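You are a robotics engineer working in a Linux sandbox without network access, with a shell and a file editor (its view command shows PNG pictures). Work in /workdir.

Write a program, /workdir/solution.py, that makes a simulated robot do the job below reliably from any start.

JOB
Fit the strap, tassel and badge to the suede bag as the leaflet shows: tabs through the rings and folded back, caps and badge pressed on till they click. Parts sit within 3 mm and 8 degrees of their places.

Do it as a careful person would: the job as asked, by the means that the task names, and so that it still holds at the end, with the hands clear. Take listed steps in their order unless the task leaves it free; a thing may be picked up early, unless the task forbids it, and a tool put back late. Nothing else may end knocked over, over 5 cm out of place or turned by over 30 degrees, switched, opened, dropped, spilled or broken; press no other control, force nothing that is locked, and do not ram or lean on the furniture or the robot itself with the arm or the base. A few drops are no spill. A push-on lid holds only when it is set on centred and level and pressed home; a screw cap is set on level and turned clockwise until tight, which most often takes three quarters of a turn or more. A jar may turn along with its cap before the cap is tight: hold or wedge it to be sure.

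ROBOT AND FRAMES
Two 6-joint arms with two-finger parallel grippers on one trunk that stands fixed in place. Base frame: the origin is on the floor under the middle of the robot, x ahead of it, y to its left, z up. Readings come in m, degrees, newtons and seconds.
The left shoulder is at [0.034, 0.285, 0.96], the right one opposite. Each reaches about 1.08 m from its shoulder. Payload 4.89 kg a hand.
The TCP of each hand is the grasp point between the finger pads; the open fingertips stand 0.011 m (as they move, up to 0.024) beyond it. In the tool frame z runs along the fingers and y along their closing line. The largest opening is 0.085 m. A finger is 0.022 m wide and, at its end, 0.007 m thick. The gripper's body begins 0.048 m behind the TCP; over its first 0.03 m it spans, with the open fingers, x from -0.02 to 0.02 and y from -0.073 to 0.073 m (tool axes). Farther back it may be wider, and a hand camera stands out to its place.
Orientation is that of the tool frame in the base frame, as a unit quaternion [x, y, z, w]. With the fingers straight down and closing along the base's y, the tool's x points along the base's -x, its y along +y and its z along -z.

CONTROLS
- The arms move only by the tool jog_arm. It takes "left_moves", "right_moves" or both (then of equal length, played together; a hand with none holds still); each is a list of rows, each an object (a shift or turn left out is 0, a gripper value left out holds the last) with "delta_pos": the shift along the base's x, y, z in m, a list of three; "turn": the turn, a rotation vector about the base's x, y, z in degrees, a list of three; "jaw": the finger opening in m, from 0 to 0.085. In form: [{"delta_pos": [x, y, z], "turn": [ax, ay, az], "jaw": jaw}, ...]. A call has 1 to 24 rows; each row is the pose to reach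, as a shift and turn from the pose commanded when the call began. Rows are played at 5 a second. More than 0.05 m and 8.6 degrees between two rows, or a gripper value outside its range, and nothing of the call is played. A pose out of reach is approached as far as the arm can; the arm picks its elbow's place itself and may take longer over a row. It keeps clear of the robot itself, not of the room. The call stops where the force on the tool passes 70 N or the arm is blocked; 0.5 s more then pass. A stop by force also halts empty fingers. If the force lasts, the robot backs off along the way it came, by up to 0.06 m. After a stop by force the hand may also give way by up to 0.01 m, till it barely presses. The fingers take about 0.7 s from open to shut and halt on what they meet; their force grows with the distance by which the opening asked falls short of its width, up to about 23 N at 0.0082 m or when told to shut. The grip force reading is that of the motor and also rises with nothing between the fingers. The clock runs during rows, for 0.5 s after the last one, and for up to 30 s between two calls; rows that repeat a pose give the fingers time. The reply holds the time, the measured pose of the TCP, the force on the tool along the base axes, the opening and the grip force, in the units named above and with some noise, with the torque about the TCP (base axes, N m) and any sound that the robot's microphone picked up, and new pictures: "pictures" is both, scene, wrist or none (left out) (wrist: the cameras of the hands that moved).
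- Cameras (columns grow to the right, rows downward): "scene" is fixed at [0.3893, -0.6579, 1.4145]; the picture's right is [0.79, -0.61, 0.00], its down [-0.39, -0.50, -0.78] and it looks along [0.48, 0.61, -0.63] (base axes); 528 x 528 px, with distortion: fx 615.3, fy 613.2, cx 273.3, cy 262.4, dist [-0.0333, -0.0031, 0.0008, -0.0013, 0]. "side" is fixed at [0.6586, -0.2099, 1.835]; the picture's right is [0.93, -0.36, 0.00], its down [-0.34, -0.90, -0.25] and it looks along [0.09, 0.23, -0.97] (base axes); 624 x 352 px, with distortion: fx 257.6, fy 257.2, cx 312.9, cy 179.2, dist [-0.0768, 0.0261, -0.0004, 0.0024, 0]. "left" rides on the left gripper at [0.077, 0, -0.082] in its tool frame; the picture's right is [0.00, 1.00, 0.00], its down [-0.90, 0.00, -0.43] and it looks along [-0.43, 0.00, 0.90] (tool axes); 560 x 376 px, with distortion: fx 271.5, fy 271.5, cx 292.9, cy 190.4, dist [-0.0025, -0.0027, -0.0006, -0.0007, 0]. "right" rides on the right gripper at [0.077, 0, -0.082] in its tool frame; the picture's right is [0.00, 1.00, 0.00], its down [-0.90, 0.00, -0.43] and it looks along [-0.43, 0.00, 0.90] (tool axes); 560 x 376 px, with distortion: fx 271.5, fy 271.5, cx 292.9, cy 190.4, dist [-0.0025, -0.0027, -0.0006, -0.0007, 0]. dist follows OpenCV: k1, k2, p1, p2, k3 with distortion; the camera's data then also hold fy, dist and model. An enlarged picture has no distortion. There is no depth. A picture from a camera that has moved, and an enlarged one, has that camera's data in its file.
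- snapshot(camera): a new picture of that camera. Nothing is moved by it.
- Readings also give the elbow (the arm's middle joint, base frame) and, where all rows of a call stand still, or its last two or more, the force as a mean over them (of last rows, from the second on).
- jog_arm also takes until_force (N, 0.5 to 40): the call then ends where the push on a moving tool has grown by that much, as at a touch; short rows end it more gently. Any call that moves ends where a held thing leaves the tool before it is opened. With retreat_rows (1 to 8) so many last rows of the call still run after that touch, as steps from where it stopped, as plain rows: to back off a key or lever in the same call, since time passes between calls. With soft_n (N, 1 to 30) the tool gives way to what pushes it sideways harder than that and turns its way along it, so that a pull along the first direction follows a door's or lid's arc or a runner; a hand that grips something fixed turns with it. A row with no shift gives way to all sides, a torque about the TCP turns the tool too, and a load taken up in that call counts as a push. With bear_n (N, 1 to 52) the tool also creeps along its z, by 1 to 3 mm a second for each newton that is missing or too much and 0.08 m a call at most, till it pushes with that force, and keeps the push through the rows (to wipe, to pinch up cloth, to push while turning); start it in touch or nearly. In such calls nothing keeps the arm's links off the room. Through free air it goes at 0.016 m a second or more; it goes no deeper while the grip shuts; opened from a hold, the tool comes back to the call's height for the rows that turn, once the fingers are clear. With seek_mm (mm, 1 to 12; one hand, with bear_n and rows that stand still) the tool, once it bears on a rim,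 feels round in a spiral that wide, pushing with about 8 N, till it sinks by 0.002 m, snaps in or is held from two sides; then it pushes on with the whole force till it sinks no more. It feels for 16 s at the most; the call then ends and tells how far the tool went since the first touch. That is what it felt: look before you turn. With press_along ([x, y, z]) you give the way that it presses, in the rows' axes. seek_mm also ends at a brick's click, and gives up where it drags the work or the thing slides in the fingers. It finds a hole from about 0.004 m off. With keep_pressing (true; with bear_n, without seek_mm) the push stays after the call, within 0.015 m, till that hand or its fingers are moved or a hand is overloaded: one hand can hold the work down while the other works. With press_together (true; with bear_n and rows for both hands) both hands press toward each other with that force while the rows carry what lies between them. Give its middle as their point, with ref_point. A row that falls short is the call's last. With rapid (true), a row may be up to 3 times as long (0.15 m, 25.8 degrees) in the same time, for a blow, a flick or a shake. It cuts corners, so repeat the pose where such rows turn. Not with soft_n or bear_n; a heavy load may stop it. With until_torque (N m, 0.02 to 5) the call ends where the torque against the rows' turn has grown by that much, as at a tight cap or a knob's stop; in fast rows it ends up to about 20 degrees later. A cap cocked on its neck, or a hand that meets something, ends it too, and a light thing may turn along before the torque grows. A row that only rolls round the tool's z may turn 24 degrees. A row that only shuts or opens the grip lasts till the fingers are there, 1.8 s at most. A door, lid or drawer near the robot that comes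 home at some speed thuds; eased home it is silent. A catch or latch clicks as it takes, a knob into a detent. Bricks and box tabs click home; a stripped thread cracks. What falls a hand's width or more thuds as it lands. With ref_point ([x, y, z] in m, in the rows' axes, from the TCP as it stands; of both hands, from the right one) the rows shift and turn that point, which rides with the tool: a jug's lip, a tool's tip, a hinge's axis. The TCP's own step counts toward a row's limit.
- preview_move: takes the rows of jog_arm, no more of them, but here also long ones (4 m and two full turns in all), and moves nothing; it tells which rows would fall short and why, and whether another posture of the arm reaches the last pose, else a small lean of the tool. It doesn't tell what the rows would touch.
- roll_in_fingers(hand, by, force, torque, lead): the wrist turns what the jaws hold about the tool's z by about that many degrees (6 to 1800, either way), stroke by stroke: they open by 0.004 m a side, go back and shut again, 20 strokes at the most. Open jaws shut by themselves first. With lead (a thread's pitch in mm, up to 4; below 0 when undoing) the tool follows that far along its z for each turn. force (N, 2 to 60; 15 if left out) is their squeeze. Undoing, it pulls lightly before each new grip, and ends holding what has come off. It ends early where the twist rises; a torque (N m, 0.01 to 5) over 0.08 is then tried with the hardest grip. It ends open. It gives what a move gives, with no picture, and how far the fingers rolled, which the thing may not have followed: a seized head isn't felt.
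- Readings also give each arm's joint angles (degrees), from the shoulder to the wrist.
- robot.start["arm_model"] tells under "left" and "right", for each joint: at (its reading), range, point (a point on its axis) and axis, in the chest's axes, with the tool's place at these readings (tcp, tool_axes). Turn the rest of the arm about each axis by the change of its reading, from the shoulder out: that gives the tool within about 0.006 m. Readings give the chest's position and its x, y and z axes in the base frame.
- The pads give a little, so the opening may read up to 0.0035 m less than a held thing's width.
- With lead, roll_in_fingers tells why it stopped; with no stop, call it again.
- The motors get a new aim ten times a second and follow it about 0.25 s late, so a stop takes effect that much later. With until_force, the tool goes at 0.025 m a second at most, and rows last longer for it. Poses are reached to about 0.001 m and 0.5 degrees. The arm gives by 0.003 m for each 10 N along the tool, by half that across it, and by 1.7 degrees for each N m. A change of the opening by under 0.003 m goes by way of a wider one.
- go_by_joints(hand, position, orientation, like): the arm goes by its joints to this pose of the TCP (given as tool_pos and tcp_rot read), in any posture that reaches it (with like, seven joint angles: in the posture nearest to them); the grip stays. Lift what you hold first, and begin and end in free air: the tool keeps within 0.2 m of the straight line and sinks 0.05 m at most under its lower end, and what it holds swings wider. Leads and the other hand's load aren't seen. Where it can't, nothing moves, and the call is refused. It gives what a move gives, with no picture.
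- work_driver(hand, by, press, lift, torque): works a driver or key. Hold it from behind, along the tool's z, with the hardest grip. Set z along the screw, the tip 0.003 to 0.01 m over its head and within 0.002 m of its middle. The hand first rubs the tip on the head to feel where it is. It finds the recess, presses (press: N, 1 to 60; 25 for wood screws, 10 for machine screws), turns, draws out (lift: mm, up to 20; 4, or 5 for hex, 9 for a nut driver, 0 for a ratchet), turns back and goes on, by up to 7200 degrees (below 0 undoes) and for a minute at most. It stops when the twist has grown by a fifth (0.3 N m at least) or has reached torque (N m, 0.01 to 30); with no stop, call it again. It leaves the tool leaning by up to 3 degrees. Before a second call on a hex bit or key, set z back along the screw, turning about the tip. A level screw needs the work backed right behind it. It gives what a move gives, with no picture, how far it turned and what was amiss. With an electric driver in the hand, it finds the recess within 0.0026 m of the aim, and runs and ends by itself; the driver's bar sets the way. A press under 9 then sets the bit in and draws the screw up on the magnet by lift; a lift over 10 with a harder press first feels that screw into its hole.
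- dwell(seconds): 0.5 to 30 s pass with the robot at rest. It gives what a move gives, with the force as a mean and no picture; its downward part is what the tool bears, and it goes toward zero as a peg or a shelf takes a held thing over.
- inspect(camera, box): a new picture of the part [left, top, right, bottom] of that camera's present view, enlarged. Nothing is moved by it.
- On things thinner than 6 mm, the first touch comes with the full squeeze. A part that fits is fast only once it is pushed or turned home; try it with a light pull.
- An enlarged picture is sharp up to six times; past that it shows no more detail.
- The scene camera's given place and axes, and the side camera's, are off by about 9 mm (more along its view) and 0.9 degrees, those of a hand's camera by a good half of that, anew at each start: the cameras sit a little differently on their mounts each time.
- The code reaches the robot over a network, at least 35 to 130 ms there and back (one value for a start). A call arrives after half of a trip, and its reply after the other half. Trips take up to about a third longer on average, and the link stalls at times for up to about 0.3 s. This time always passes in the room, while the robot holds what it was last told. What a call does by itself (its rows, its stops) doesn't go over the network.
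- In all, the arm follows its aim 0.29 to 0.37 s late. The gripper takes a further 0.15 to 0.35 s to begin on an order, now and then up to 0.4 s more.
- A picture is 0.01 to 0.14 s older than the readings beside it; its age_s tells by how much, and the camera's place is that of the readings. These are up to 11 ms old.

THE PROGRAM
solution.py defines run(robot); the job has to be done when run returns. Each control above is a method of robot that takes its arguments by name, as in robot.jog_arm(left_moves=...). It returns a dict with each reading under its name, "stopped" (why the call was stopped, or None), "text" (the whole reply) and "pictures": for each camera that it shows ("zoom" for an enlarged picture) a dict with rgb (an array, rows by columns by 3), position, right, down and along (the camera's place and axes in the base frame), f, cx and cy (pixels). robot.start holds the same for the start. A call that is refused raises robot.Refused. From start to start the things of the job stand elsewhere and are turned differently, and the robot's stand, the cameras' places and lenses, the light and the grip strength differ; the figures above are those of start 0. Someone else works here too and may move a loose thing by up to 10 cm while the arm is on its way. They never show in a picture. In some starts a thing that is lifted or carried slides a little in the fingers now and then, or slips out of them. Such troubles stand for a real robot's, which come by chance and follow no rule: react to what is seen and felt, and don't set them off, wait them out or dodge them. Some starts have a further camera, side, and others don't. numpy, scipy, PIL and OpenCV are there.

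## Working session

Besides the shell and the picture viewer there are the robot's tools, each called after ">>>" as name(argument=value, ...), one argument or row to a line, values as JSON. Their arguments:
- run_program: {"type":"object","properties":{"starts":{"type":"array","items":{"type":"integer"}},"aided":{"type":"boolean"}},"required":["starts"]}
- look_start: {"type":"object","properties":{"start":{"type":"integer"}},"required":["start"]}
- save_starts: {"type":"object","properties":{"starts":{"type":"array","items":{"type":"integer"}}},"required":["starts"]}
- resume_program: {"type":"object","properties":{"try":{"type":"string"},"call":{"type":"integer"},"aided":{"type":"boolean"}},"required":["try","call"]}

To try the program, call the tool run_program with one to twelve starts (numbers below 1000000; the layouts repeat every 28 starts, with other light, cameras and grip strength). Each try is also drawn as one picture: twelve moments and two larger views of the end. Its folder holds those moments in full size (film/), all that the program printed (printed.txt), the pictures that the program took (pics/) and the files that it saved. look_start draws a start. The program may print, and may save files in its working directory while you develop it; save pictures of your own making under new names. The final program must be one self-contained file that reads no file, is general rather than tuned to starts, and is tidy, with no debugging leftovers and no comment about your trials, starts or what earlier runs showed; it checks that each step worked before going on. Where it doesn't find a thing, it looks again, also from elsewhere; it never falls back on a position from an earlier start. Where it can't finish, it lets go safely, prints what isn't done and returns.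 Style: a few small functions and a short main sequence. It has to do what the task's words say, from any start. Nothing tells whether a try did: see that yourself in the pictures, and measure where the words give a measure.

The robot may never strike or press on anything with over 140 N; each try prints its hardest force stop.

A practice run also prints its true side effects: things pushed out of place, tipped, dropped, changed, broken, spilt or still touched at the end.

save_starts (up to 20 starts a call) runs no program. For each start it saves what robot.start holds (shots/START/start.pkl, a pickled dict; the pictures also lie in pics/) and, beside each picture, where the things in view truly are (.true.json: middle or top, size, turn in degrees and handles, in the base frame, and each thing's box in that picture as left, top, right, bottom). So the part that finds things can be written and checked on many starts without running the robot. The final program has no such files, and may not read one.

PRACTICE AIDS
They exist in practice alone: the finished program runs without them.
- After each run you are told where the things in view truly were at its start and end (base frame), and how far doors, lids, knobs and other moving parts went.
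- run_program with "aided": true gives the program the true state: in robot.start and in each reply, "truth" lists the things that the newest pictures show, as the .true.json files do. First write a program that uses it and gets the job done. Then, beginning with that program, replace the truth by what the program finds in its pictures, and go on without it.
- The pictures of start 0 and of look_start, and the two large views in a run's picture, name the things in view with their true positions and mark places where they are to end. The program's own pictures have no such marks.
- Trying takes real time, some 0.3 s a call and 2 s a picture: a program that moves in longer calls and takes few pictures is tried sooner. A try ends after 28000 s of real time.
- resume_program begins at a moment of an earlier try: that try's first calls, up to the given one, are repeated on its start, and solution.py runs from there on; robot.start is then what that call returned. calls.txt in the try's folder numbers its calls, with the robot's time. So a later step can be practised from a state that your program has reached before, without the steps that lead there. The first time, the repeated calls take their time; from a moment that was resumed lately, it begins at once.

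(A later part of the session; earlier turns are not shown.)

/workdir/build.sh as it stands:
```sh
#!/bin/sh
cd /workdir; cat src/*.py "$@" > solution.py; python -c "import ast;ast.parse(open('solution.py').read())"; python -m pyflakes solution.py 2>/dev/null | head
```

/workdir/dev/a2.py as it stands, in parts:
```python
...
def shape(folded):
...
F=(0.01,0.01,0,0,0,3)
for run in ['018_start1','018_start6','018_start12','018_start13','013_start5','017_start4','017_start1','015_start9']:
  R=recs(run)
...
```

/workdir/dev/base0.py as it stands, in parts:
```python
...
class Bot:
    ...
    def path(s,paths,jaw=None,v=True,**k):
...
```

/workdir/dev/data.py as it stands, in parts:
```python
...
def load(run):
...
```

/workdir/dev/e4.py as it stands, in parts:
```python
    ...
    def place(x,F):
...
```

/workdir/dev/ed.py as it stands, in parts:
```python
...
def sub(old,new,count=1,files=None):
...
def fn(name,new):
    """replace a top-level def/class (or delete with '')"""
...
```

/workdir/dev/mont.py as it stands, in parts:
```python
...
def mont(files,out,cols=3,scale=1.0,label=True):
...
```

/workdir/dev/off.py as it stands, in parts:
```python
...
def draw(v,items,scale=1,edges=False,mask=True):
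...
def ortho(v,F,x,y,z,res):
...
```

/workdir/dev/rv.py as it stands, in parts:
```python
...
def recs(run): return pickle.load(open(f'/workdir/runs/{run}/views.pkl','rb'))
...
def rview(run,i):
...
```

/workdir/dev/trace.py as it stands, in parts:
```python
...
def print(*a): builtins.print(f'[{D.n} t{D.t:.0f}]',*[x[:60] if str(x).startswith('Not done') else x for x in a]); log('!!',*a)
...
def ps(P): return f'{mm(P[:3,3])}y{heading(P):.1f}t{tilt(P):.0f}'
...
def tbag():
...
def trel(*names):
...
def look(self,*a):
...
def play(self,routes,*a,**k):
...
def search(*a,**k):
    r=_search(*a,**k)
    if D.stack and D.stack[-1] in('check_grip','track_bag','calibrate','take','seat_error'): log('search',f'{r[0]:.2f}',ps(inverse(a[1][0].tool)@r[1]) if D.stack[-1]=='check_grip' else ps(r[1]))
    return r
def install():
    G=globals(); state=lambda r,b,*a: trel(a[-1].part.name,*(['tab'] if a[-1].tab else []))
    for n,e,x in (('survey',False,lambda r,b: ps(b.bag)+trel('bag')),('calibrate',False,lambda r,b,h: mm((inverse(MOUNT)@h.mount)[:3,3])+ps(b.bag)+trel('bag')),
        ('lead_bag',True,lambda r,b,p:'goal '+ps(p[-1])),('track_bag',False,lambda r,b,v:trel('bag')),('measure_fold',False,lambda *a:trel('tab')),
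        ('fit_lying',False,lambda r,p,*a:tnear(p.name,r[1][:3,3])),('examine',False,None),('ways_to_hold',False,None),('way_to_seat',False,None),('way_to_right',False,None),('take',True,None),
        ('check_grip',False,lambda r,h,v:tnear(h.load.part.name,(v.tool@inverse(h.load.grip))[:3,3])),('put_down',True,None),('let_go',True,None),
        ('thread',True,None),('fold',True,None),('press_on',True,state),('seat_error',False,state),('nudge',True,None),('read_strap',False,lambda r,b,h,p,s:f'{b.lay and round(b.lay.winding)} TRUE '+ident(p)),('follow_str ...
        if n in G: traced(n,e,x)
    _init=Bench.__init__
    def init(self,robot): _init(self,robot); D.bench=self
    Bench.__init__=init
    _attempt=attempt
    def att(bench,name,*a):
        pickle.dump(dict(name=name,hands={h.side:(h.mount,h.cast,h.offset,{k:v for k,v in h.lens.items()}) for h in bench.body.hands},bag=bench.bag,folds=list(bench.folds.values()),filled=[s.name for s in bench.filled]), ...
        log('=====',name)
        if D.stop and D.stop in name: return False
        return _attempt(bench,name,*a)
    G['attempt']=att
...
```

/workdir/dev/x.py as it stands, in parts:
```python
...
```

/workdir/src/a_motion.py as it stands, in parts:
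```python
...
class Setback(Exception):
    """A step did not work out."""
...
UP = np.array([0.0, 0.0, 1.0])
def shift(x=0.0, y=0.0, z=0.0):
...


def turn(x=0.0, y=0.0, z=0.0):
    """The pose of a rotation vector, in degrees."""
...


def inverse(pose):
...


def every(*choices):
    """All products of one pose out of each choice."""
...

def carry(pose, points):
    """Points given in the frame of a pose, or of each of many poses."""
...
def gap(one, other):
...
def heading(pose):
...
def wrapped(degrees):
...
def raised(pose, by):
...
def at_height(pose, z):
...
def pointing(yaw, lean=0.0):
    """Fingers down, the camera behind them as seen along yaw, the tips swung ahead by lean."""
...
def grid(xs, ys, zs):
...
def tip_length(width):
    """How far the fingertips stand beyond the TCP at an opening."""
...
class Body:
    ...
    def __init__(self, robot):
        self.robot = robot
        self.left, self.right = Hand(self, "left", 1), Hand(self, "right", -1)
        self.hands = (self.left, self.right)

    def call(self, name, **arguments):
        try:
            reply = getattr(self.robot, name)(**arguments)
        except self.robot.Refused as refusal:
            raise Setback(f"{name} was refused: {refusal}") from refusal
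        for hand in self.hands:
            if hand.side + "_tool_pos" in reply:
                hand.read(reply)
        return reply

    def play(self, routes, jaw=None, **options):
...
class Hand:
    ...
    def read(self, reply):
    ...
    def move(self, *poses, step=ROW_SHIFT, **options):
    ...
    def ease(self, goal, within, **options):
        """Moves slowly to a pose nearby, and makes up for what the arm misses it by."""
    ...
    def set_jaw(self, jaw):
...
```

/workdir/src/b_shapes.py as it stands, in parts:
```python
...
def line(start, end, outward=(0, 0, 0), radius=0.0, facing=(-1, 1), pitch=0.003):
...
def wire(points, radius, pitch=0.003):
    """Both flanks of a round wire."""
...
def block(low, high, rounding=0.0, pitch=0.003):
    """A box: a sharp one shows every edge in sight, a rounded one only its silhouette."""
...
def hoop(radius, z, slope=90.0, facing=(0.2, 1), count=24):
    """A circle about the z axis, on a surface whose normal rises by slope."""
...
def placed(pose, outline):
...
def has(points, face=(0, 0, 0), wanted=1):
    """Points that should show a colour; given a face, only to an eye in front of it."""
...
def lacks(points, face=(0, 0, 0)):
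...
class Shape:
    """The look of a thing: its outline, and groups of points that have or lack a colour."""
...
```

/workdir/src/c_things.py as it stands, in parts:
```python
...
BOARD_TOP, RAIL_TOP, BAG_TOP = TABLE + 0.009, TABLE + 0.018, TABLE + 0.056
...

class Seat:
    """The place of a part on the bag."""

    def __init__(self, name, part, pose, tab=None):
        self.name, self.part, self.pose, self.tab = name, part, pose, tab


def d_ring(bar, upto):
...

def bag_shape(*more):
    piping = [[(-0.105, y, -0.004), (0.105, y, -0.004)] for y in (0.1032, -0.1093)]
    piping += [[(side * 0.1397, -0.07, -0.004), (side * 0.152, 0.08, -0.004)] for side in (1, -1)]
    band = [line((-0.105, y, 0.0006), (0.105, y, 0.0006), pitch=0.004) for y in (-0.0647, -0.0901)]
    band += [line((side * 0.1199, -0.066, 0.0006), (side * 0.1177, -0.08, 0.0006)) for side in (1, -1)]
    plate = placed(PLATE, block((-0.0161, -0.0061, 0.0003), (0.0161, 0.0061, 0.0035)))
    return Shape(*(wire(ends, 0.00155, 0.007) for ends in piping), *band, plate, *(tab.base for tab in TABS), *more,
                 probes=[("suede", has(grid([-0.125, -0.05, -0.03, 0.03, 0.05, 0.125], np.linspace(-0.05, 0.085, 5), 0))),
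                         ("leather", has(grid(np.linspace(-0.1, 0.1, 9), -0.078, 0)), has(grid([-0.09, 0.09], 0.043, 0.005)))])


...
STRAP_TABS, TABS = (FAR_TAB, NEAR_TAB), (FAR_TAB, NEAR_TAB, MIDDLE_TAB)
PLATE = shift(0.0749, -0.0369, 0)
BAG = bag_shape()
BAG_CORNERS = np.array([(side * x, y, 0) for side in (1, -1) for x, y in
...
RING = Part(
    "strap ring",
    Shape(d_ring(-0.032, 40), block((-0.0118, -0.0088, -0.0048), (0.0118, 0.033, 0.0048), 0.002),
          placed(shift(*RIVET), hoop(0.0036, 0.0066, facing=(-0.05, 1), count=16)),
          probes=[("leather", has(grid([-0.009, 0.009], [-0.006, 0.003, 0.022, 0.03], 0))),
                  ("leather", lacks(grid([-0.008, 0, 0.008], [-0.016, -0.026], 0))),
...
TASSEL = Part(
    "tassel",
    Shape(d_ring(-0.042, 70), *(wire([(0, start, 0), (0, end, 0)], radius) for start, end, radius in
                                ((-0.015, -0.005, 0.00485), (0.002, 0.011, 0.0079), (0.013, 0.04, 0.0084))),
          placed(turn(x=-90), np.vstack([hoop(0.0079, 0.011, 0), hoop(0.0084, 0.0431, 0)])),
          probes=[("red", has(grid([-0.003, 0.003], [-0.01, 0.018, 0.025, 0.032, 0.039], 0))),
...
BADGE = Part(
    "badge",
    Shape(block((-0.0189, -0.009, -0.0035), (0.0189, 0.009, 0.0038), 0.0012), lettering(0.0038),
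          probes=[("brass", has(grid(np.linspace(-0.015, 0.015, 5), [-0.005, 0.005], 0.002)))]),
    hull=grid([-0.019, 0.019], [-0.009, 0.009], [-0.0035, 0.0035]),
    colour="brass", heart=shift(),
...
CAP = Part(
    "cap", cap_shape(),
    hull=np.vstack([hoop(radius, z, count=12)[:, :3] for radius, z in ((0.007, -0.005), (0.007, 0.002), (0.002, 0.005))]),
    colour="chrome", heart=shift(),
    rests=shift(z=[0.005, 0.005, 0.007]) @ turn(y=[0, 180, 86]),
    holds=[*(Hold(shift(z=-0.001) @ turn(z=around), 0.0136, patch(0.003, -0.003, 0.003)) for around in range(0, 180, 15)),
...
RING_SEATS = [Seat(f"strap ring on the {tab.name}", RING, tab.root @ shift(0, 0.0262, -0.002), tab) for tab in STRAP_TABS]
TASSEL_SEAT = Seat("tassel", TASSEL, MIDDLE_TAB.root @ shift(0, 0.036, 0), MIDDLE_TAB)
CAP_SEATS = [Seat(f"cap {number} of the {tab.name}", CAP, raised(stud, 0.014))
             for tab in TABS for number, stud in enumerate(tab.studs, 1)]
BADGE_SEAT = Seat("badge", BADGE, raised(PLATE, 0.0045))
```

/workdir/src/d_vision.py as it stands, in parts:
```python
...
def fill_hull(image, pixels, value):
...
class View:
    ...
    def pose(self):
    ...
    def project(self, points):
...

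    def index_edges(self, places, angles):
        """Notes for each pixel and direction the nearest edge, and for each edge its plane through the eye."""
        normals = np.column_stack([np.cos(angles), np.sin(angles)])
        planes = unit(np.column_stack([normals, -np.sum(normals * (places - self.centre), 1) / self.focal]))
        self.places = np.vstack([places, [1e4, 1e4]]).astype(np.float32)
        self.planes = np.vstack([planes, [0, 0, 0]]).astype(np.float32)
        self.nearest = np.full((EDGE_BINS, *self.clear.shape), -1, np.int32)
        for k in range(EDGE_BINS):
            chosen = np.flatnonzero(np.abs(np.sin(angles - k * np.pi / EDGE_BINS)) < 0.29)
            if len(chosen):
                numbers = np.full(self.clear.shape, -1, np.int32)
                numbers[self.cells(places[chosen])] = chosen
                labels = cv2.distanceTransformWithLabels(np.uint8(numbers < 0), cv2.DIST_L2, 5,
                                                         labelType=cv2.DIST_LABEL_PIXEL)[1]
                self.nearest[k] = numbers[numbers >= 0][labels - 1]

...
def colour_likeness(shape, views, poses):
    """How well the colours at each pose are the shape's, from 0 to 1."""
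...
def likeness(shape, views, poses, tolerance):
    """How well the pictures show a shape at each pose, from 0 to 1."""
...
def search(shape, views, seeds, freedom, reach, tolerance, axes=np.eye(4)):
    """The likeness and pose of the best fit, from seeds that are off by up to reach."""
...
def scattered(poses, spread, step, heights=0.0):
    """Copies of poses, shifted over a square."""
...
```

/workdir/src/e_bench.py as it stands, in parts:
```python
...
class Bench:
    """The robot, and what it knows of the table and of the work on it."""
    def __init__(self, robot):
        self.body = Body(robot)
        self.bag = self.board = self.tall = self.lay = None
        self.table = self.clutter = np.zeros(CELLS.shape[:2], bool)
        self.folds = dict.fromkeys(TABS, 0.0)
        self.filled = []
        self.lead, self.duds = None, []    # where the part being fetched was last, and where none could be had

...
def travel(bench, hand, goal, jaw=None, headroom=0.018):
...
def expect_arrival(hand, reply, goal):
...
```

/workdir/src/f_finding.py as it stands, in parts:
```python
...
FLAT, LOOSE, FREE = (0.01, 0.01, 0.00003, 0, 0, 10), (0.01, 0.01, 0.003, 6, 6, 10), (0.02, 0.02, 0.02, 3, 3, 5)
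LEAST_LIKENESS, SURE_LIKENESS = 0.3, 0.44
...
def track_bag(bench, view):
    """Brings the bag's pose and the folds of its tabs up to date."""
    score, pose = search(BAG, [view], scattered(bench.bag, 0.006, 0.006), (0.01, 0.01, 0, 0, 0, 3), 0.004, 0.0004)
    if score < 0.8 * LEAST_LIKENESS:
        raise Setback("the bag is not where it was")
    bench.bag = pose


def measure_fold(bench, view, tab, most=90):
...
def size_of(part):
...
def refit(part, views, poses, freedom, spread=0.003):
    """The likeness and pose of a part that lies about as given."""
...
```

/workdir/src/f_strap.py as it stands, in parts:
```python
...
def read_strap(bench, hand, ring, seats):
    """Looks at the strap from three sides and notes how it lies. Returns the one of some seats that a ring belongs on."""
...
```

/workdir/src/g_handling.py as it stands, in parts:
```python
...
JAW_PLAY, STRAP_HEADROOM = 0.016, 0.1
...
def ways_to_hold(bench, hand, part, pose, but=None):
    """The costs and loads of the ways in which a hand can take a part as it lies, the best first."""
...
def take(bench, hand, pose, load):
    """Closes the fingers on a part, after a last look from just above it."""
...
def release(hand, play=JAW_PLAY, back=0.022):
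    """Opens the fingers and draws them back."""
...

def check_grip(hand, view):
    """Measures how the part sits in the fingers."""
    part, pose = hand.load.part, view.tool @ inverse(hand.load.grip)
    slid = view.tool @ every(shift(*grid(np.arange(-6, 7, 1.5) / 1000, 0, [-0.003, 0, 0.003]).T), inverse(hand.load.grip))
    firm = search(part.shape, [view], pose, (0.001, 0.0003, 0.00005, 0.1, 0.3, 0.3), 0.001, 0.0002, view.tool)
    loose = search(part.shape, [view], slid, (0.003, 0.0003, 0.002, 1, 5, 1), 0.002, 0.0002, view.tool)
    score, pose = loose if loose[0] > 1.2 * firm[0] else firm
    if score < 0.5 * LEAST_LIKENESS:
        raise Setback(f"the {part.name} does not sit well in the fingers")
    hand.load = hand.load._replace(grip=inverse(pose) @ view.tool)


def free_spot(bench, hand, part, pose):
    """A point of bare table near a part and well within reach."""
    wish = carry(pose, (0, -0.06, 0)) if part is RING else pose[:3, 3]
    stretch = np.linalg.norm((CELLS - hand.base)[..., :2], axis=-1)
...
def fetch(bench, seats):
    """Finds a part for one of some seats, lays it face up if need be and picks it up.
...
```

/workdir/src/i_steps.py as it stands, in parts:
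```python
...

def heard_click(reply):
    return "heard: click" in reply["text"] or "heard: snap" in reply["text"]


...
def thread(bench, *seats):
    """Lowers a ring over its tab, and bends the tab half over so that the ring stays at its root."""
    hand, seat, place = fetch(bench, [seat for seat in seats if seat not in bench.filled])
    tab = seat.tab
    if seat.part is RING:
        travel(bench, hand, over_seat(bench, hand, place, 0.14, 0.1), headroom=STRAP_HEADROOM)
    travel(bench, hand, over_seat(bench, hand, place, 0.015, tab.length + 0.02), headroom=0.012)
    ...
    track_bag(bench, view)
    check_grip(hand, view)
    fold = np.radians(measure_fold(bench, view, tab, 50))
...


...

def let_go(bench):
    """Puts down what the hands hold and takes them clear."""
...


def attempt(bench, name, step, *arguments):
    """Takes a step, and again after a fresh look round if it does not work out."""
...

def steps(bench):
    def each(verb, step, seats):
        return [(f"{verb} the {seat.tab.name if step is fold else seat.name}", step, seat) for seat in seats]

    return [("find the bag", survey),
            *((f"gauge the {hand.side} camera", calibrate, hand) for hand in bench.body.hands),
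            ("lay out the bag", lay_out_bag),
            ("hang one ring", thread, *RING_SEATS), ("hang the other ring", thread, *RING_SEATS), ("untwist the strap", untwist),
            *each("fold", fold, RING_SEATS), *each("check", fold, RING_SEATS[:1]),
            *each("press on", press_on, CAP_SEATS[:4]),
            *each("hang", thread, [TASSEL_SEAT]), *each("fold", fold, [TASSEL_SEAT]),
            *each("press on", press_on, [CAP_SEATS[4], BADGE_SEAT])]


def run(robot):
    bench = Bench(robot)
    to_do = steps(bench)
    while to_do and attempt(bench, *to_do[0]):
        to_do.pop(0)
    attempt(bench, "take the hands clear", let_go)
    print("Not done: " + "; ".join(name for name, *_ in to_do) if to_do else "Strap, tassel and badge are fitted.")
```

```bash
cd /workdir/dev && cat > a3.py <<'E'
exec(open('a2.py').read().split('F=(')[0])
ims=[]
for run,i in (('018_start13',31),('018_start12',57)):
    v=rview(run,i); S=shape([1,1,1])
    for B in (v.e['bag'],recs(run)[i+1]['bag']):
        print(ps(B),likeness(S,[v],B,0.0004),ps(tbag(v.e)))
        ims.append(draw(v,[(S,B)],2))
mont(ims,'/workdir/v/a.png',2,0.85)
E
python a3.py
```

```text
(752.5 -102.4 796.0)y0.4t0 [0.3092] (753.0 -103.0 0.0)y0.0t0
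(749.2 -102.4 796.0)y0.5t0 [0.4002] (753.0 -103.0 0.0)y0.0t0
(748.8 72.1 796.0)y-8.3t0 [0.3028] (748.2 71.1 0.0)y-9.0t0
(748.4 68.3 796.0)y-8.2t0 [0.3834] (748.2 71.1 0.0)y-9.0t0
```

View /workdir/v/a.png

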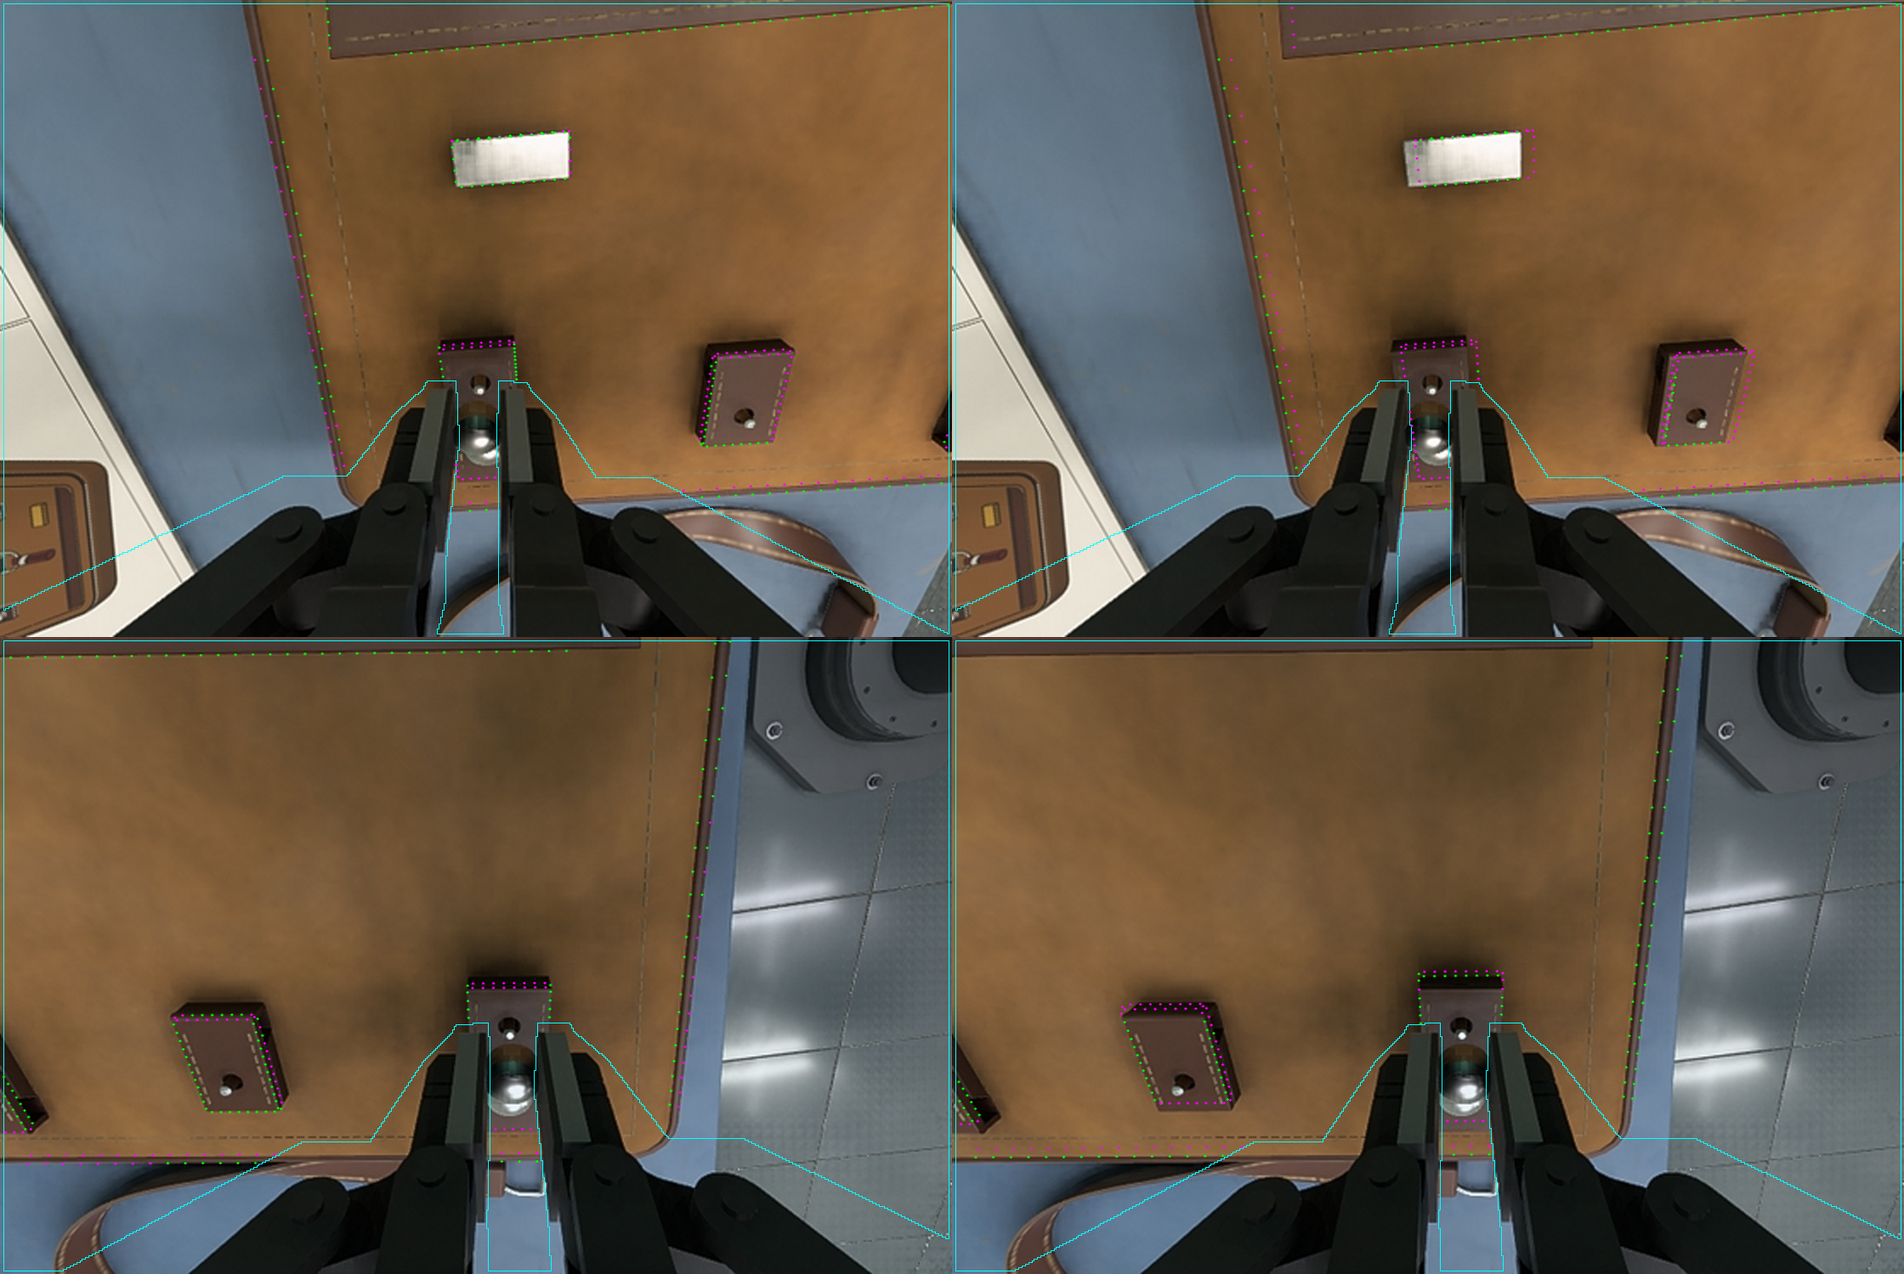

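```bash
cd /workdir/dev && cat > a3.py <<'E'
exec(open('a2.py').read().split('F=(')[0])
S=shape([1,1,1])
for run,i in (('018_start13',31),('018_start12',57)):
    v=rview(run,i)
    for B in (v.e['bag'],recs(run)[i+1]['bag']):
        c=colour_likeness(S,[v],B[None]); print(c,likeness(S,[v],B,0.0004)/c)
def nopipe(S): 
    T=Shape(S.outline[S.place[:,2]>-0.003],probes=[]); T.probes=S.probes; return T
ims=[]
for run,ii in (('018_start13',(2,3,4,31,57,64)),('018_start12',(2,3,4,37,57,44)),('018_start6',(2,3,4,23,30,54))):
    for i in ii:
        v=rview(run,i); T=nopipe(S if i>10 else BAG)
        B=v.e['bag'] if i>10 else recs(run)[5]['bag']
        sc,B=search(T,[v],B,(0.01,0.01,0,0,0,3),0.001,0.0003)
        eye=carry(inverse(B),v.pose[:3,3])
        strips=[]
        for F in (shift(0,0.1032,0),shift(0,-0.1093)@turn(z=180),shift(0.14585,0.005)@turn(z=-90-4.69),shift(-0.14585,0.005)@turn(z=90+4.69)):
            im=cv2.resize(ortho(v,B@F,(-0.1,0.1),(-0.008,0.008),-0.004,0.0003),(200,54),interpolation=cv2.INTER_AREA)
            for y in (-0.00155,0.00155): im[int(27+y/0.0003),::6]=(0,255,0)
            e=carry(inverse(F),eye); cv2.putText(im,f'{np.degrees(np.arctan2(e[1],e[2])):.0f}',(2,12),0,0.45,(255,255,0))
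            strips.append(im)
        ims.append(np.hstack(strips))
mont(ims,'/workdir/v/a.png',2,1.1)
E
python a3.py
```

```text
[0.5249] [0.5891]
[0.9347] [0.4281]
[0.4965] [0.6099]
[0.7547] [0.508]
```

View /workdir/v/a.png

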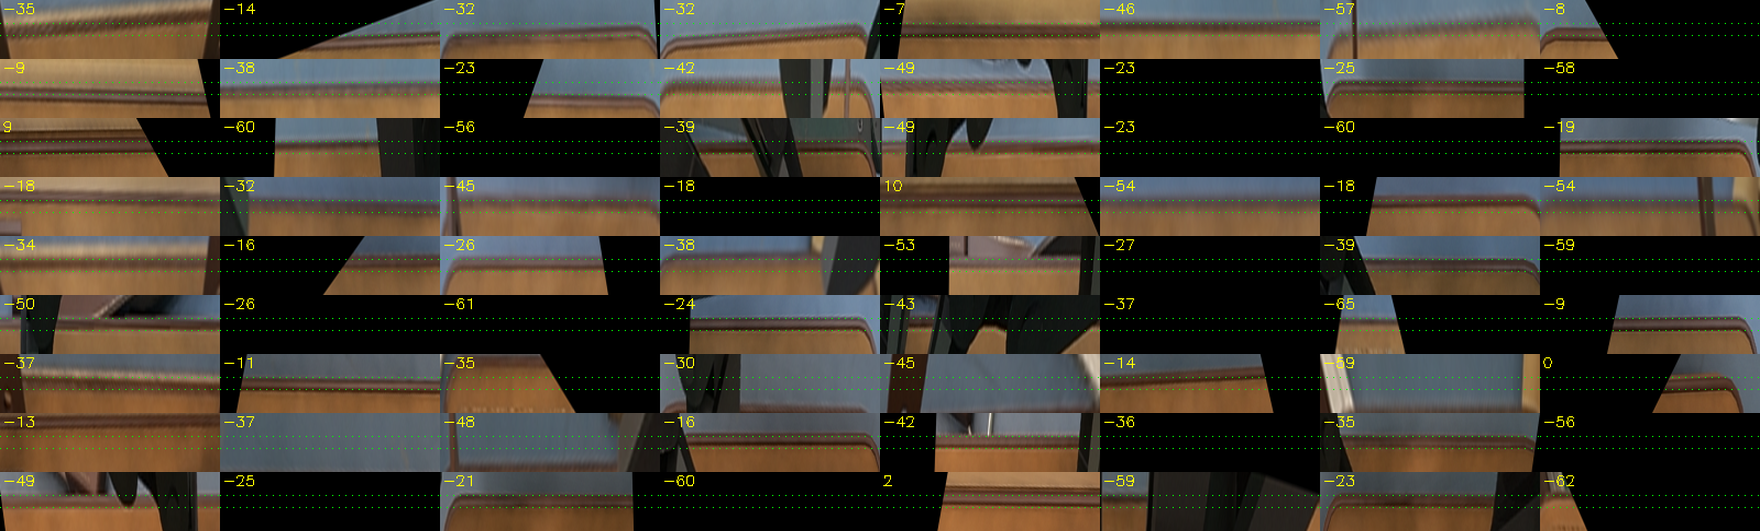

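```bash
cd /workdir/dev && cat > a4.py <<'E'
from rv import *
import os
PARTS={p.name:p for p in (RING,CAP,TASSEL,BADGE)}
for run in sorted(os.listdir('../runs')):
  if run<'013' or not os.path.exists(f'../runs/{run}/views.pkl'): continue
  R=recs(run); out=[]
  for i,e in enumerate(R):
    if not e.get('load') or (e['stack'][-1]=='press_on' and e['focal']<400): continue
    name,grip=e['load']; P=e['tool']@inverse(grip)
    c=[t for t in e['truth'] if name in t['name']]
    if not c: continue
    t=min(c,key=lambda t:np.linalg.norm(t['centre']-P[:3,3])); d=(t['centre']-P[:3,3])@e['tool'][:3,:3]
    out.append(f"{i}:{name.split()[-1][0]}({d[0]*1e3:.1f},{d[2]*1e3:.1f})t{t['tilt']}")
  print(run,*out)
E
python a4.py; grep -h -i "slip\|left the tool\|leaves" ../runs/01[3-8]*/trace.txt | cut -c1-220 | head
```

```text
013_start2 17:r(0.4,-0.9)t1
013_start3 29:r(-2.1,0.1)t0
013_start5 20:r(0.1,-0.2)t1 25:r(-0.6,0.2)t0 38:c(-0.0,-0.1)t0 51:c(-0.1,-0.2)t0 57:c(0.4,-0.8)t1 63:c(-0.7,0.5)t1 69:t(-0.3,-1.9)t4 76:c(0.1,1.6)t0 91:b(0.3,-2.0)t5 99:b(0.1,-1.9)t1
013_start8 17:r(0.4,-0.6)t0
014_start1 18:r(0.2,-0.3)t0
014_start13 21:r(0.8,-0.5)t1 27:r(-0.3,0.2)t0
014_start2 18:r(-0.4,-0.1)t0 38:r(-1.4,0.2)t0
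014_start3 18:r(1.7,1.0)t0 24:r(-0.0,-0.1)t0
014_start4 18:r(-0.4,-0.4)t1 31:r(0.4,-0.7)t1
014_start7 24:r(1.1,-0.5)t0
014_start8 26:r(-0.1,0.6)t0 32:r(-0.5,-0.2)t0
014_start9 18:r(1.5,0.0)t0
015_start1 18:r(-0.9,-0.6)t0 34:r(-1.2,-0.4)t5 51:r(1.3,-0.9)t6 67:r(0.4,-0.6)t3 83:r(-0.9,-0.8)t5
015_start4 18:r(-1.0,0.3)t0 60:r(-1.4,-1.0)t2 131:r(-0.2,-0.5)t0
015_start7 19:r(-0.9,-0.5)t0 25:r(-0.6,0.0)t0
015_start8 19:r(-0.5,-0.2)t1 27:r(-1.9,3.2)t12 43:r(-0.5,0.2)t1 60:r(-1.1,-2.5)t10 76:r(-0.6,-0.0)t13
015_start9 22:r(1.0,-0.0)t1 28:r(0.3,-0.1)t0
016_start1
016_start8
017_start1
017_start4
017_start7
017_start8
018_start1 25:c(-0.7,0.1)t1 31:c(-0.5,-0.8)t0 38:c(-0.4,-0.8)t1 49:c(0.3,0.2)t0 68:c(-0.9,0.1)t0
018_start12 32:c(0.0,0.0)t0 38:c(0.6,0.5)t0 45:c(-0.2,-0.2)t1 58:c(0.5,0.2)t0 78:c(0.6,-0.0)t0
018_start13 25:c(-0.4,0.4)t1 32:c(-0.2,0.8)t0 40:c(0.3,-0.1)t0 58:c(0.5,0.3)t0 65:c(-0.1,0.3)t0 86:c(1.1,0.7)t1
018_start4
018_start6 24:c(0.7,-0.3)t0 31:c(0.4,-1.3)t0 55:c(0.5,0.3)t0 70:c(-0.7,16.7)t0 86:c(0.5,-0.2)t0
018_start7
018_start8
018_start9
238 t455  !! press on the badge: the badge slipped out of the fingers
77 t154   . l (832.8 -59.5 846.5) F [0.1, 0.0, -0.3] w 0.0083 stopped in row 1 (left hand): the held thing left the tool; the commanded pose is now the measured one
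120 t199    . l (878.8 284.0 878.8) F [-0.7, 0.4, -0.1] w 0.0 stopped in row 7 (left hand): the held thing left the tool; the commanded pose is now the measured one
120 t199  !! hang the strap: the strap ring slipped out of the fingers
134 t225   . r (834.9 -168.3 837.8) F [-0.1, 0.3, 0.2] w 0.0 stopped in row 10 (right hand): the held thing left the tool; the commanded pose is now the measured one
134 t225  !! press on the cap 2 of the right-hand tab: the cap slipped out of the fingers
```

```bash
cd /workdir/dev && cat > e1.py <<'E'
from ed import *
sub('''has(grid([-0.09, 0.09], 0.043, 0.005)))])''','''
                          *(has(carry(tab.root, grid([-0.009, 0.009], [-0.02, -0.033], -0.001))) for tab in TABS))])''')
sub('''-0.078, 0)), 
''','''-0.078, 0)),
''')
sub('def bag_shape(*more):','def bag_shape():')
sub('''    plate = placed(PLATE, block((-0.0161, -0.0061, 0.0003), (0.0161, 0.0061, 0.0035)))
''','''    plate = placed(PLATE, block(*PLATE_CORNERS))
''')
sub('''*(tab.base for tab in TABS), *more,''','''*(tab.base for tab in TABS),''')
sub('''PLATE = shift(0.0749, -0.0369, 0)
''','''PLATE, PLATE_CORNERS = shift(0.0749, -0.0369, 0), ((-0.0161, -0.0061, 0.0003), (0.0161, 0.0061, 0.0035))
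PLATE_SHAPE = Shape(block(*PLATE_CORNERS, pitch=0.001), probes=[("suede", lacks(grid([-0.013, 0, 0.013], [-0.004, 0.004], 0.0035)))])
STUD_SHAPE = Shape(hoop(0.00325, 0.00835, count=30), hoop(0.0018, 0.0127, count=20), wire([(0, 0, 0.0065), (0, 0, 0.012)], 0.0018, 0.0006),
                   *(line((x, -0.011, 0.00835), (x, 0.011, 0.00835), pitch=0.002) for x in (-0.0122, 0.0122)),
                   probes=[("leather", has(hoop(0.005, 0.00835)))])
''')
fn('Seat','''
class Seat:
    """The place of a part on the bag: it hangs on a tab, or is pressed onto a fitting."""

    def __init__(self, name, part, pose, tab=None, fitting=None):
        self.name, self.part, self.pose, self.tab, self.fitting = name, part, pose, tab, fitting
''')
sub('''CAP, raised(stud, 0.014))''','''CAP, raised(stud, 0.014), fitting=STUD_SHAPE)''')
sub('''raised(PLATE, 0.0045))''','''raised(PLATE, 0.0043), fitting=PLATE_SHAPE)''')
sub('''        self.hands = (self.left, self.right)
''','''        self.hands = (self.left, self.right)
        self.clicks = 0
''')
sub('''                hand.read(reply)
''','''                hand.read(reply)
        self.clicks += any(sound in reply["text"].partition("heard:")[2] for sound in ("click", "snap"))
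''')
sub('''    score, pose = search(BAG, [view], scattered(bench.bag, 0.006, 0.006), (0.01, 0.01, 0, 0, 0, 3), 0.004, 0.0004)
''','''    seeds = scattered(bench.bag @ turn(z=[-3, 0, 3]), 0.01, 0.002)
    score, pose = search(BAG, [view], seeds, (0.01, 0.01, 0, 0, 0, 3), 0.002, 0.0004)
''')
sub('''    def index_edges(self''','''    def blank_out(self, points):
        """Leaves out of account what a convex thing hides."""
        self.clear = fill_hull(np.uint8(self.clear), self.project(points), 0) > 0

    def index_edges(self''')
fn('check_grip','''
def check_grip(hand, view):
    """Measures how the part sits in the fingers, as far as one picture shows it: across the line of sight."""
    part, pose = hand.load.part, view.tool @ inverse(hand.load.grip)
    x, _, z = carry(inverse(view.tool), pose[:3, 3]) - hand.mount[:3, 3]
    axes = view.tool @ turn(y=np.degrees(np.arctan2(x, z)))
    seeds = shift(*np.outer(axes[:3, 0], np.arange(-8, 9) / 1000)) @ pose
    firm = search(part.shape, [view], seeds, (0.001, 0.0003, 0, 0.1, 0.1, 0.1), 0.001, 0.0002, axes)
    swung = search(part.shape, [view], seeds, (0.003, 0.0003, 0, 1, 5, 1), 0.002, 0.0002, axes)
    score, pose = swung if swung[0] > 1.2 * firm[0] else firm
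    if score < 0.5 * LEAST_LIKENESS:
        raise Setback(f"the {part.name} does not sit well in the fingers")
    hand.load = hand.load._replace(grip=inverse(pose) @ view.tool)
    view.blank_out(carry(pose, 1.05 * part.hull))
''')
s=open('/workdir/src/i_steps.py').read()
head=s[:s.index('def heard_click')]
tail=s[s.index('def let_go'):s.index('def steps')]
open('/workdir/src/i_steps.py','w').write(head+'''def hand_for(bench, seat):
    """The hand that can stand upright over a seat."""
    return bench.body.left if min(gap(seat.pose, tab.root) for tab in STRAP_TABS) < 0.05 else bench.body.right


def over_seat(bench, hand, place, along=0.0, above=0.0):
    """The tool's pose that holds the part so far along and above its place on the bag."""
    return bench.bag @ place @ shift(0, along, above) @ hand.load.grip


def fingertips(bench, place, along=0.0, above=0.0):
    """The tool's pose with the tips of its nearly shut fingers so far along and above a place on the bag."""
    return bench.bag @ place @ shift(0, along, above + tip_length(0.009)) @ pointing(90)


def look_down(bench, seat):
    hand = hand_for(bench, seat)
    travel(bench, hand, fingertips(bench, seat.pose, 0.02, 0.05), 0.05)
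    view = hand.look(carry(bench.bag @ seat.pose, (0, -0.026, 0)), 0.16)
    track_bag(bench, view)
    return view


def seat_error(bench, seat, view):
    """The pose of a hung part in the frame of its seat."""
    bar = inverse(seat.pose) @ seat.tab.root
    folded = bench.folds[seat.tab] > 75
    swings = turn(*grid([-2, -10] if folded else [-2, -10, -20, -30], 0, [-27, -18, -9, 0, 9, 18, 27]).T)
    seeds = at_height(every(bench.bag @ seat.pose @ bar, swings, inverse(bar)), BAG_TOP + seat.pose[2, 3])
    score, pose = refit(seat.part, [view], seeds, FLAT, 0.0045)
    error = inverse(bench.bag @ seat.pose) @ pose
    if score < 0.6 * LEAST_LIKENESS or gap(error @ bar, bar) > 0.02:
        if seat in bench.filled and not folded:
            bench.filled.remove(seat)
        raise Setback(f"the {seat.part.name} is not on its tab")
    return error


def misfit(error):
    """How much of the allowed 3 mm and 8 degrees an error takes up."""
    return max(np.hypot(*error[:2, 3]) / 0.003, abs(wrapped(heading(error))) / 8)


def thread(bench, *seats):
    """Lowers a ring over its tab, and bends the tab half over so that the ring stays at its root."""
    hand, seat, place = fetch(bench, [seat for seat in seats if seat not in bench.filled])
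    tab = seat.tab
    if seat.part is RING:
        travel(bench, hand, over_seat(bench, hand, place, 0.14, 0.1), headroom=STRAP_HEADROOM)
    travel(bench, hand, over_seat(bench, hand, place, 0.015, tab.length + 0.02), headroom=0.012)
    view = hand.look(carry(bench.bag @ tab.root, (0, 0.02, 0.03)), 0.2)
    track_bag(bench, view)
    lean = np.radians(measure_fold(bench, view, tab, 65))
    check_grip(hand, view)
    back, top = tab.length * np.sin(lean) + 0.004, tab.length * np.cos(lean)
    low = min(0.5 * tab.length, top - 0.008)
    hand.ease(over_seat(bench, hand, place, -back, top + 0.01), 0.001)
    way = [(-back, top + 0.002), (-low * np.tan(lean) - 0.004, low), (-low - 0.011, low), (-low, low), (-0.004, 0.004)]
    goals = [over_seat(bench, hand, place, *point) for point in way]
    expect_arrival(hand, hand.move(*goals, step=0.005, until_force=6), goals[-1])
    hand.ease(over_seat(bench, hand, place, above=0.001), 0.0007, until_force=4)
    release(hand)
    bench.folds[tab], bench.lead = 45, (hand, (bench.bag @ place)[:3, 3])
    seat_error(bench, seat, look_down(bench, seat))
    bench.filled.append(seat)
    bench.lead = None


def untwist(bench, seat):
    """Looks at the hung strap, and hangs one ring anew if it is twisted."""
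    view = look_down(bench, seat)
    pose = bench.bag @ seat.pose @ seat_error(bench, seat, view)
    read_strap(bench, view.hand, pose, [seat])
    if bench.lay and abs(bench.lay.winding) > 180:
        bench.filled.remove(seat)
        bench.lead = view.hand, pose[:3, 3]
        thread(bench, seat)


def nudge(bench, seat, error, gain=1.0):
    """Takes hold of a hung part and slides it against its error."""
    hand, pose = hand_for(bench, seat), bench.bag @ seat.pose @ error
    ways = ways_to_hold(bench, hand, seat.part, pose, seat)
    if not ways:
        raise Setback(f"the fingers cannot get at the {seat.part.name}")
    take(bench, hand, pose, ways[0][1])
    middle = pose[:3, 3] - gain * (pose - bench.bag @ seat.pose)[:3, 3] * (1, 1, 0)
    hand.ease(shift(*middle) @ turn(z=-gain * wrapped(heading(error))) @ shift(*-pose[:3, 3]) @ hand.pose, 0.0005, until_force=5)
    release(hand)


def press_tab(bench, hand, tab):
    """Folds a tab back over its studs with the fingertips."""
    radius = np.mean([gap(at_height(tab.root, 0), stud) for stud in tab.studs])
    lean = np.sin(np.radians(bench.folds[tab]))
    behind = 0.018 - min(tab.length * lean, radius * lean)
    way = [(behind, tab.length + 0.01), (behind, radius + 0.004), (min(behind, 0), radius),
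           (-0.7 * radius, 0.6 * radius), (-radius, 0.008), (-radius, -0.003), (-radius, 0.035)]
    over, beside, *stroke, clear = (fingertips(bench, tab.root, *point) for point in way)
    hand.move(*[over] * 4, beside, step=0.02, jaw=0.009)
    hand.move(*stroke, step=0.004, until_force=9)
    hand.move(clear)
    bench.folds[tab] = 90


def fold(bench, seat):
    """Sees to it that a tab lies folded flat over its ring; a ring that is in the way is drawn into the fold."""
    tab = seat.tab
    if seat not in bench.filled:
        thread(bench, seat)
    for number in range(8):
        view = look_down(bench, seat)
        reached = measure_fold(bench, view, tab, 90 if bench.folds[tab] > 75 else 75)
        error = seat_error(bench, seat, view)
        if reached > 85:
            return
        if misfit(error) > 1.3 and reached > 30 and number % 3 < 2:
            nudge(bench, seat, error)
        else:
            press_tab(bench, view.hand, tab)
    raise Setback("the tab does not lie flat")


def align(bench, *seats):
    """Nudges hung parts until all of them lie well in their places."""
    settled, nudges = 0, 0
    for seat in itertools.cycle(seats):
        error = seat_error(bench, seat, look_down(bench, seat))
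        settled = settled + 1 if misfit(error) < min(0.55 + 0.05 * nudges, 0.9) else 0
        if settled == len(seats):
            return
        if nudges == 9:
            raise Setback(f"the {seat.part.name} will not stay in its place")
        if not settled:
            nudge(bench, seat, error, min(1 + 0.5 * nudges, 2.5, 1 + 1.5 / misfit(error)))
            nudges += 1


def aim(bench, hand, seat, place):
    """Brings a part just over its fitting, by a picture that shows both."""
    hover = over_seat(bench, hand, place, above=0.002) @ shift(z=-0.018)
    travel(bench, hand, hover)
    hand.ease(hover, 0.002)
    track_bag(bench, hand.look())
    view, foot = hand.look(carry(bench.bag @ place, 0.01 * UP), 0.022 + size_of(seat.part)), at_height(seat.pose, 0)
    check_grip(hand, view)
    score, pose = search(seat.fitting, [view], scattered(bench.bag @ foot, 0.0045, 0.0015), (0.01, 0.01, 0, 0, 0, 0), 0.001, 0.00015)
    if score < 0.7 * LEAST_LIKENESS:
        raise Setback(f"the place of the {seat.part.name} is not to be seen")
    bench.bag = pose @ inverse(foot)
    hand.ease(over_seat(bench, hand, place, above=0.007), 0.0004, until_force=4)


def push_home(bench, seat):
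    """Presses with the fingertips on a part that sits loosely on its fitting."""
    view, meant = look_down(bench, seat), bench.bag @ raised(seat.pose, 0.001)
    score, pose = refit(seat.part, [view.hand.look(meant[:3, 3], 0.035 + size_of(seat.part))], meant, FLAT)
    if score > 0.6 * LEAST_LIKENESS and gap(pose, meant) < 0.002:
        over, home = (fingertips(bench, seat.pose, above=above) for above in (0.016, -0.004))
        view.hand.set_jaw(0.002)
        view.hand.ease(over, 0.001)
        view.hand.move(home, step=0.002, until_force=25)
        view.hand.move(over)


def press_on(bench, seat):
    """Sets a cap or the badge on its fitting and presses till it clicks."""
    hand, seat, place = fetch(bench, [seat])
    aim(bench, hand, seat, place)
    home, clicks = over_seat(bench, hand, place), bench.body.clicks
    hand.move(raised(home, 0.006), home, step=0.001, until_force=4)
    if (hand.pose - home)[2, 3] > 0.0018 and bench.body.clicks == clicks:
        bench.body.play({hand: [hand.pose] * 6}, bear_n=12, seek_mm=3, press_along=[0, 0, -1])
    if bench.body.clicks == clicks:
        hand.move(raised(hand.pose, -0.008), step=0.001, until_force=15)
    release(hand, 0.01)
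    bench.lead = hand, (bench.bag @ place)[:3, 3]
    if bench.body.clicks == clicks:
        push_home(bench, seat)
    if bench.body.clicks == clicks:
        raise Setback(f"the {seat.part.name} did not click")
    bench.filled.append(seat)
    bench.lead = None


# ---------------------------------------------------------------- the whole job

'''+tail+'''def steps(bench):
    """The name, function and arguments of each step."""
    return [("find the bag", survey),
            *((f"gauge the {hand.side} camera", calibrate, hand) for hand in bench.body.hands),
            ("lay out the bag", lay_out_bag),
            ("hang one strap ring", thread, *RING_SEATS),
            ("hang the other strap ring", thread, *RING_SEATS),
            ("untwist the strap", untwist, RING_SEATS[1]),
            *((f"fold the {seat.tab.name}", fold, seat) for seat in RING_SEATS),
            ("align the strap rings", align, *RING_SEATS),
            *((f"check the {seat.tab.name}", fold, seat) for seat in RING_SEATS),
            *((f"press on {seat.name}", press_on, seat) for seat in CAP_SEATS[:4]),
            ("hang the tassel", thread, TASSEL_SEAT),
            ("fold the middle tab", fold, TASSEL_SEAT),
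            ("align the tassel", align, TASSEL_SEAT),
            ("check the middle tab", fold, TASSEL_SEAT),
            ("press on the cap of the middle tab", press_on, CAP_SEATS[4]),
            ("press on the badge", press_on, BADGE_SEAT),
            ("check the tassel's place", align, TASSEL_SEAT),
            ("check the strap rings' places", align, *RING_SEATS)]


def run(robot):
    bench, not_done, stuck = Bench(robot), [], False
    for name, step, *arguments in steps(bench):
        if stuck or not attempt(bench, name, step, *arguments):
            not_done.append(name)
            stuck = stuck or step not in (untwist, align)
    attempt(bench, "take the hands clear", let_go)
    print("Not done: " + "; ".join(not_done) if not_done else "Strap, tassel and badge are fitted.")
''')
sub("state=lambda r,b,*a: trel(a[-1].part.name,*(['tab'] if a[-1].tab else []))","state=lambda r,b,s,*a: trel(s.part.name,*(['tab'] if s.tab else []))")
sub("('nudge',True,None),","('nudge',True,None),('push_home',True,None),('aim',False,None),")
sub("'take','seat_error')","'take','seat_error','aim','push_home')")
E
python e1.py && cd .. && : > dev/x.py && ./build.sh dev/trace.py dev/x.py && cat dev/tab.py
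```

```text
import pickle,sys,json,glob
for s in map(int,sys.argv[1:]):
    d=pickle.load(open(f'shots/{s}/start.pkl','rb'))
    T={}
    for f in glob.glob(f'shots/{s}/pics/*.true.json'):
        for t in json.load(open(f))['things']: T[(t['name'],tuple(t['centre']))]=t
    print('==',s,list(d['pictures']),d['left_tool_pos'],d['right_tool_pos'],d['chest position'])
    o=[]
    for k in sorted(T):
        t=T[k]
        if 'tab' in t['name']: continue
        o.append(f"{t['name'].split()[-1]} {t['centre'][0]:.3f},{t['centre'][1]:.3f},{t['centre'][2]:.3f} y{t.get('yaw')} t{t.get('tilt')}")
    print(' | '.join(o))
```

```bash
cd /workdir && sed -i 's/bench.filled.append(/bench.filled.add(/; s/bench.filled.remove(/bench.filled.discard(/; s/if seat in bench.filled and not folded:/if not folded:/' src/i_steps.py && sed -i 's/self.filled = \[\]/self.filled = set()/' src/e_bench.py && ./build.sh dev/trace.py dev/x.py
```

```text
(no output)
```

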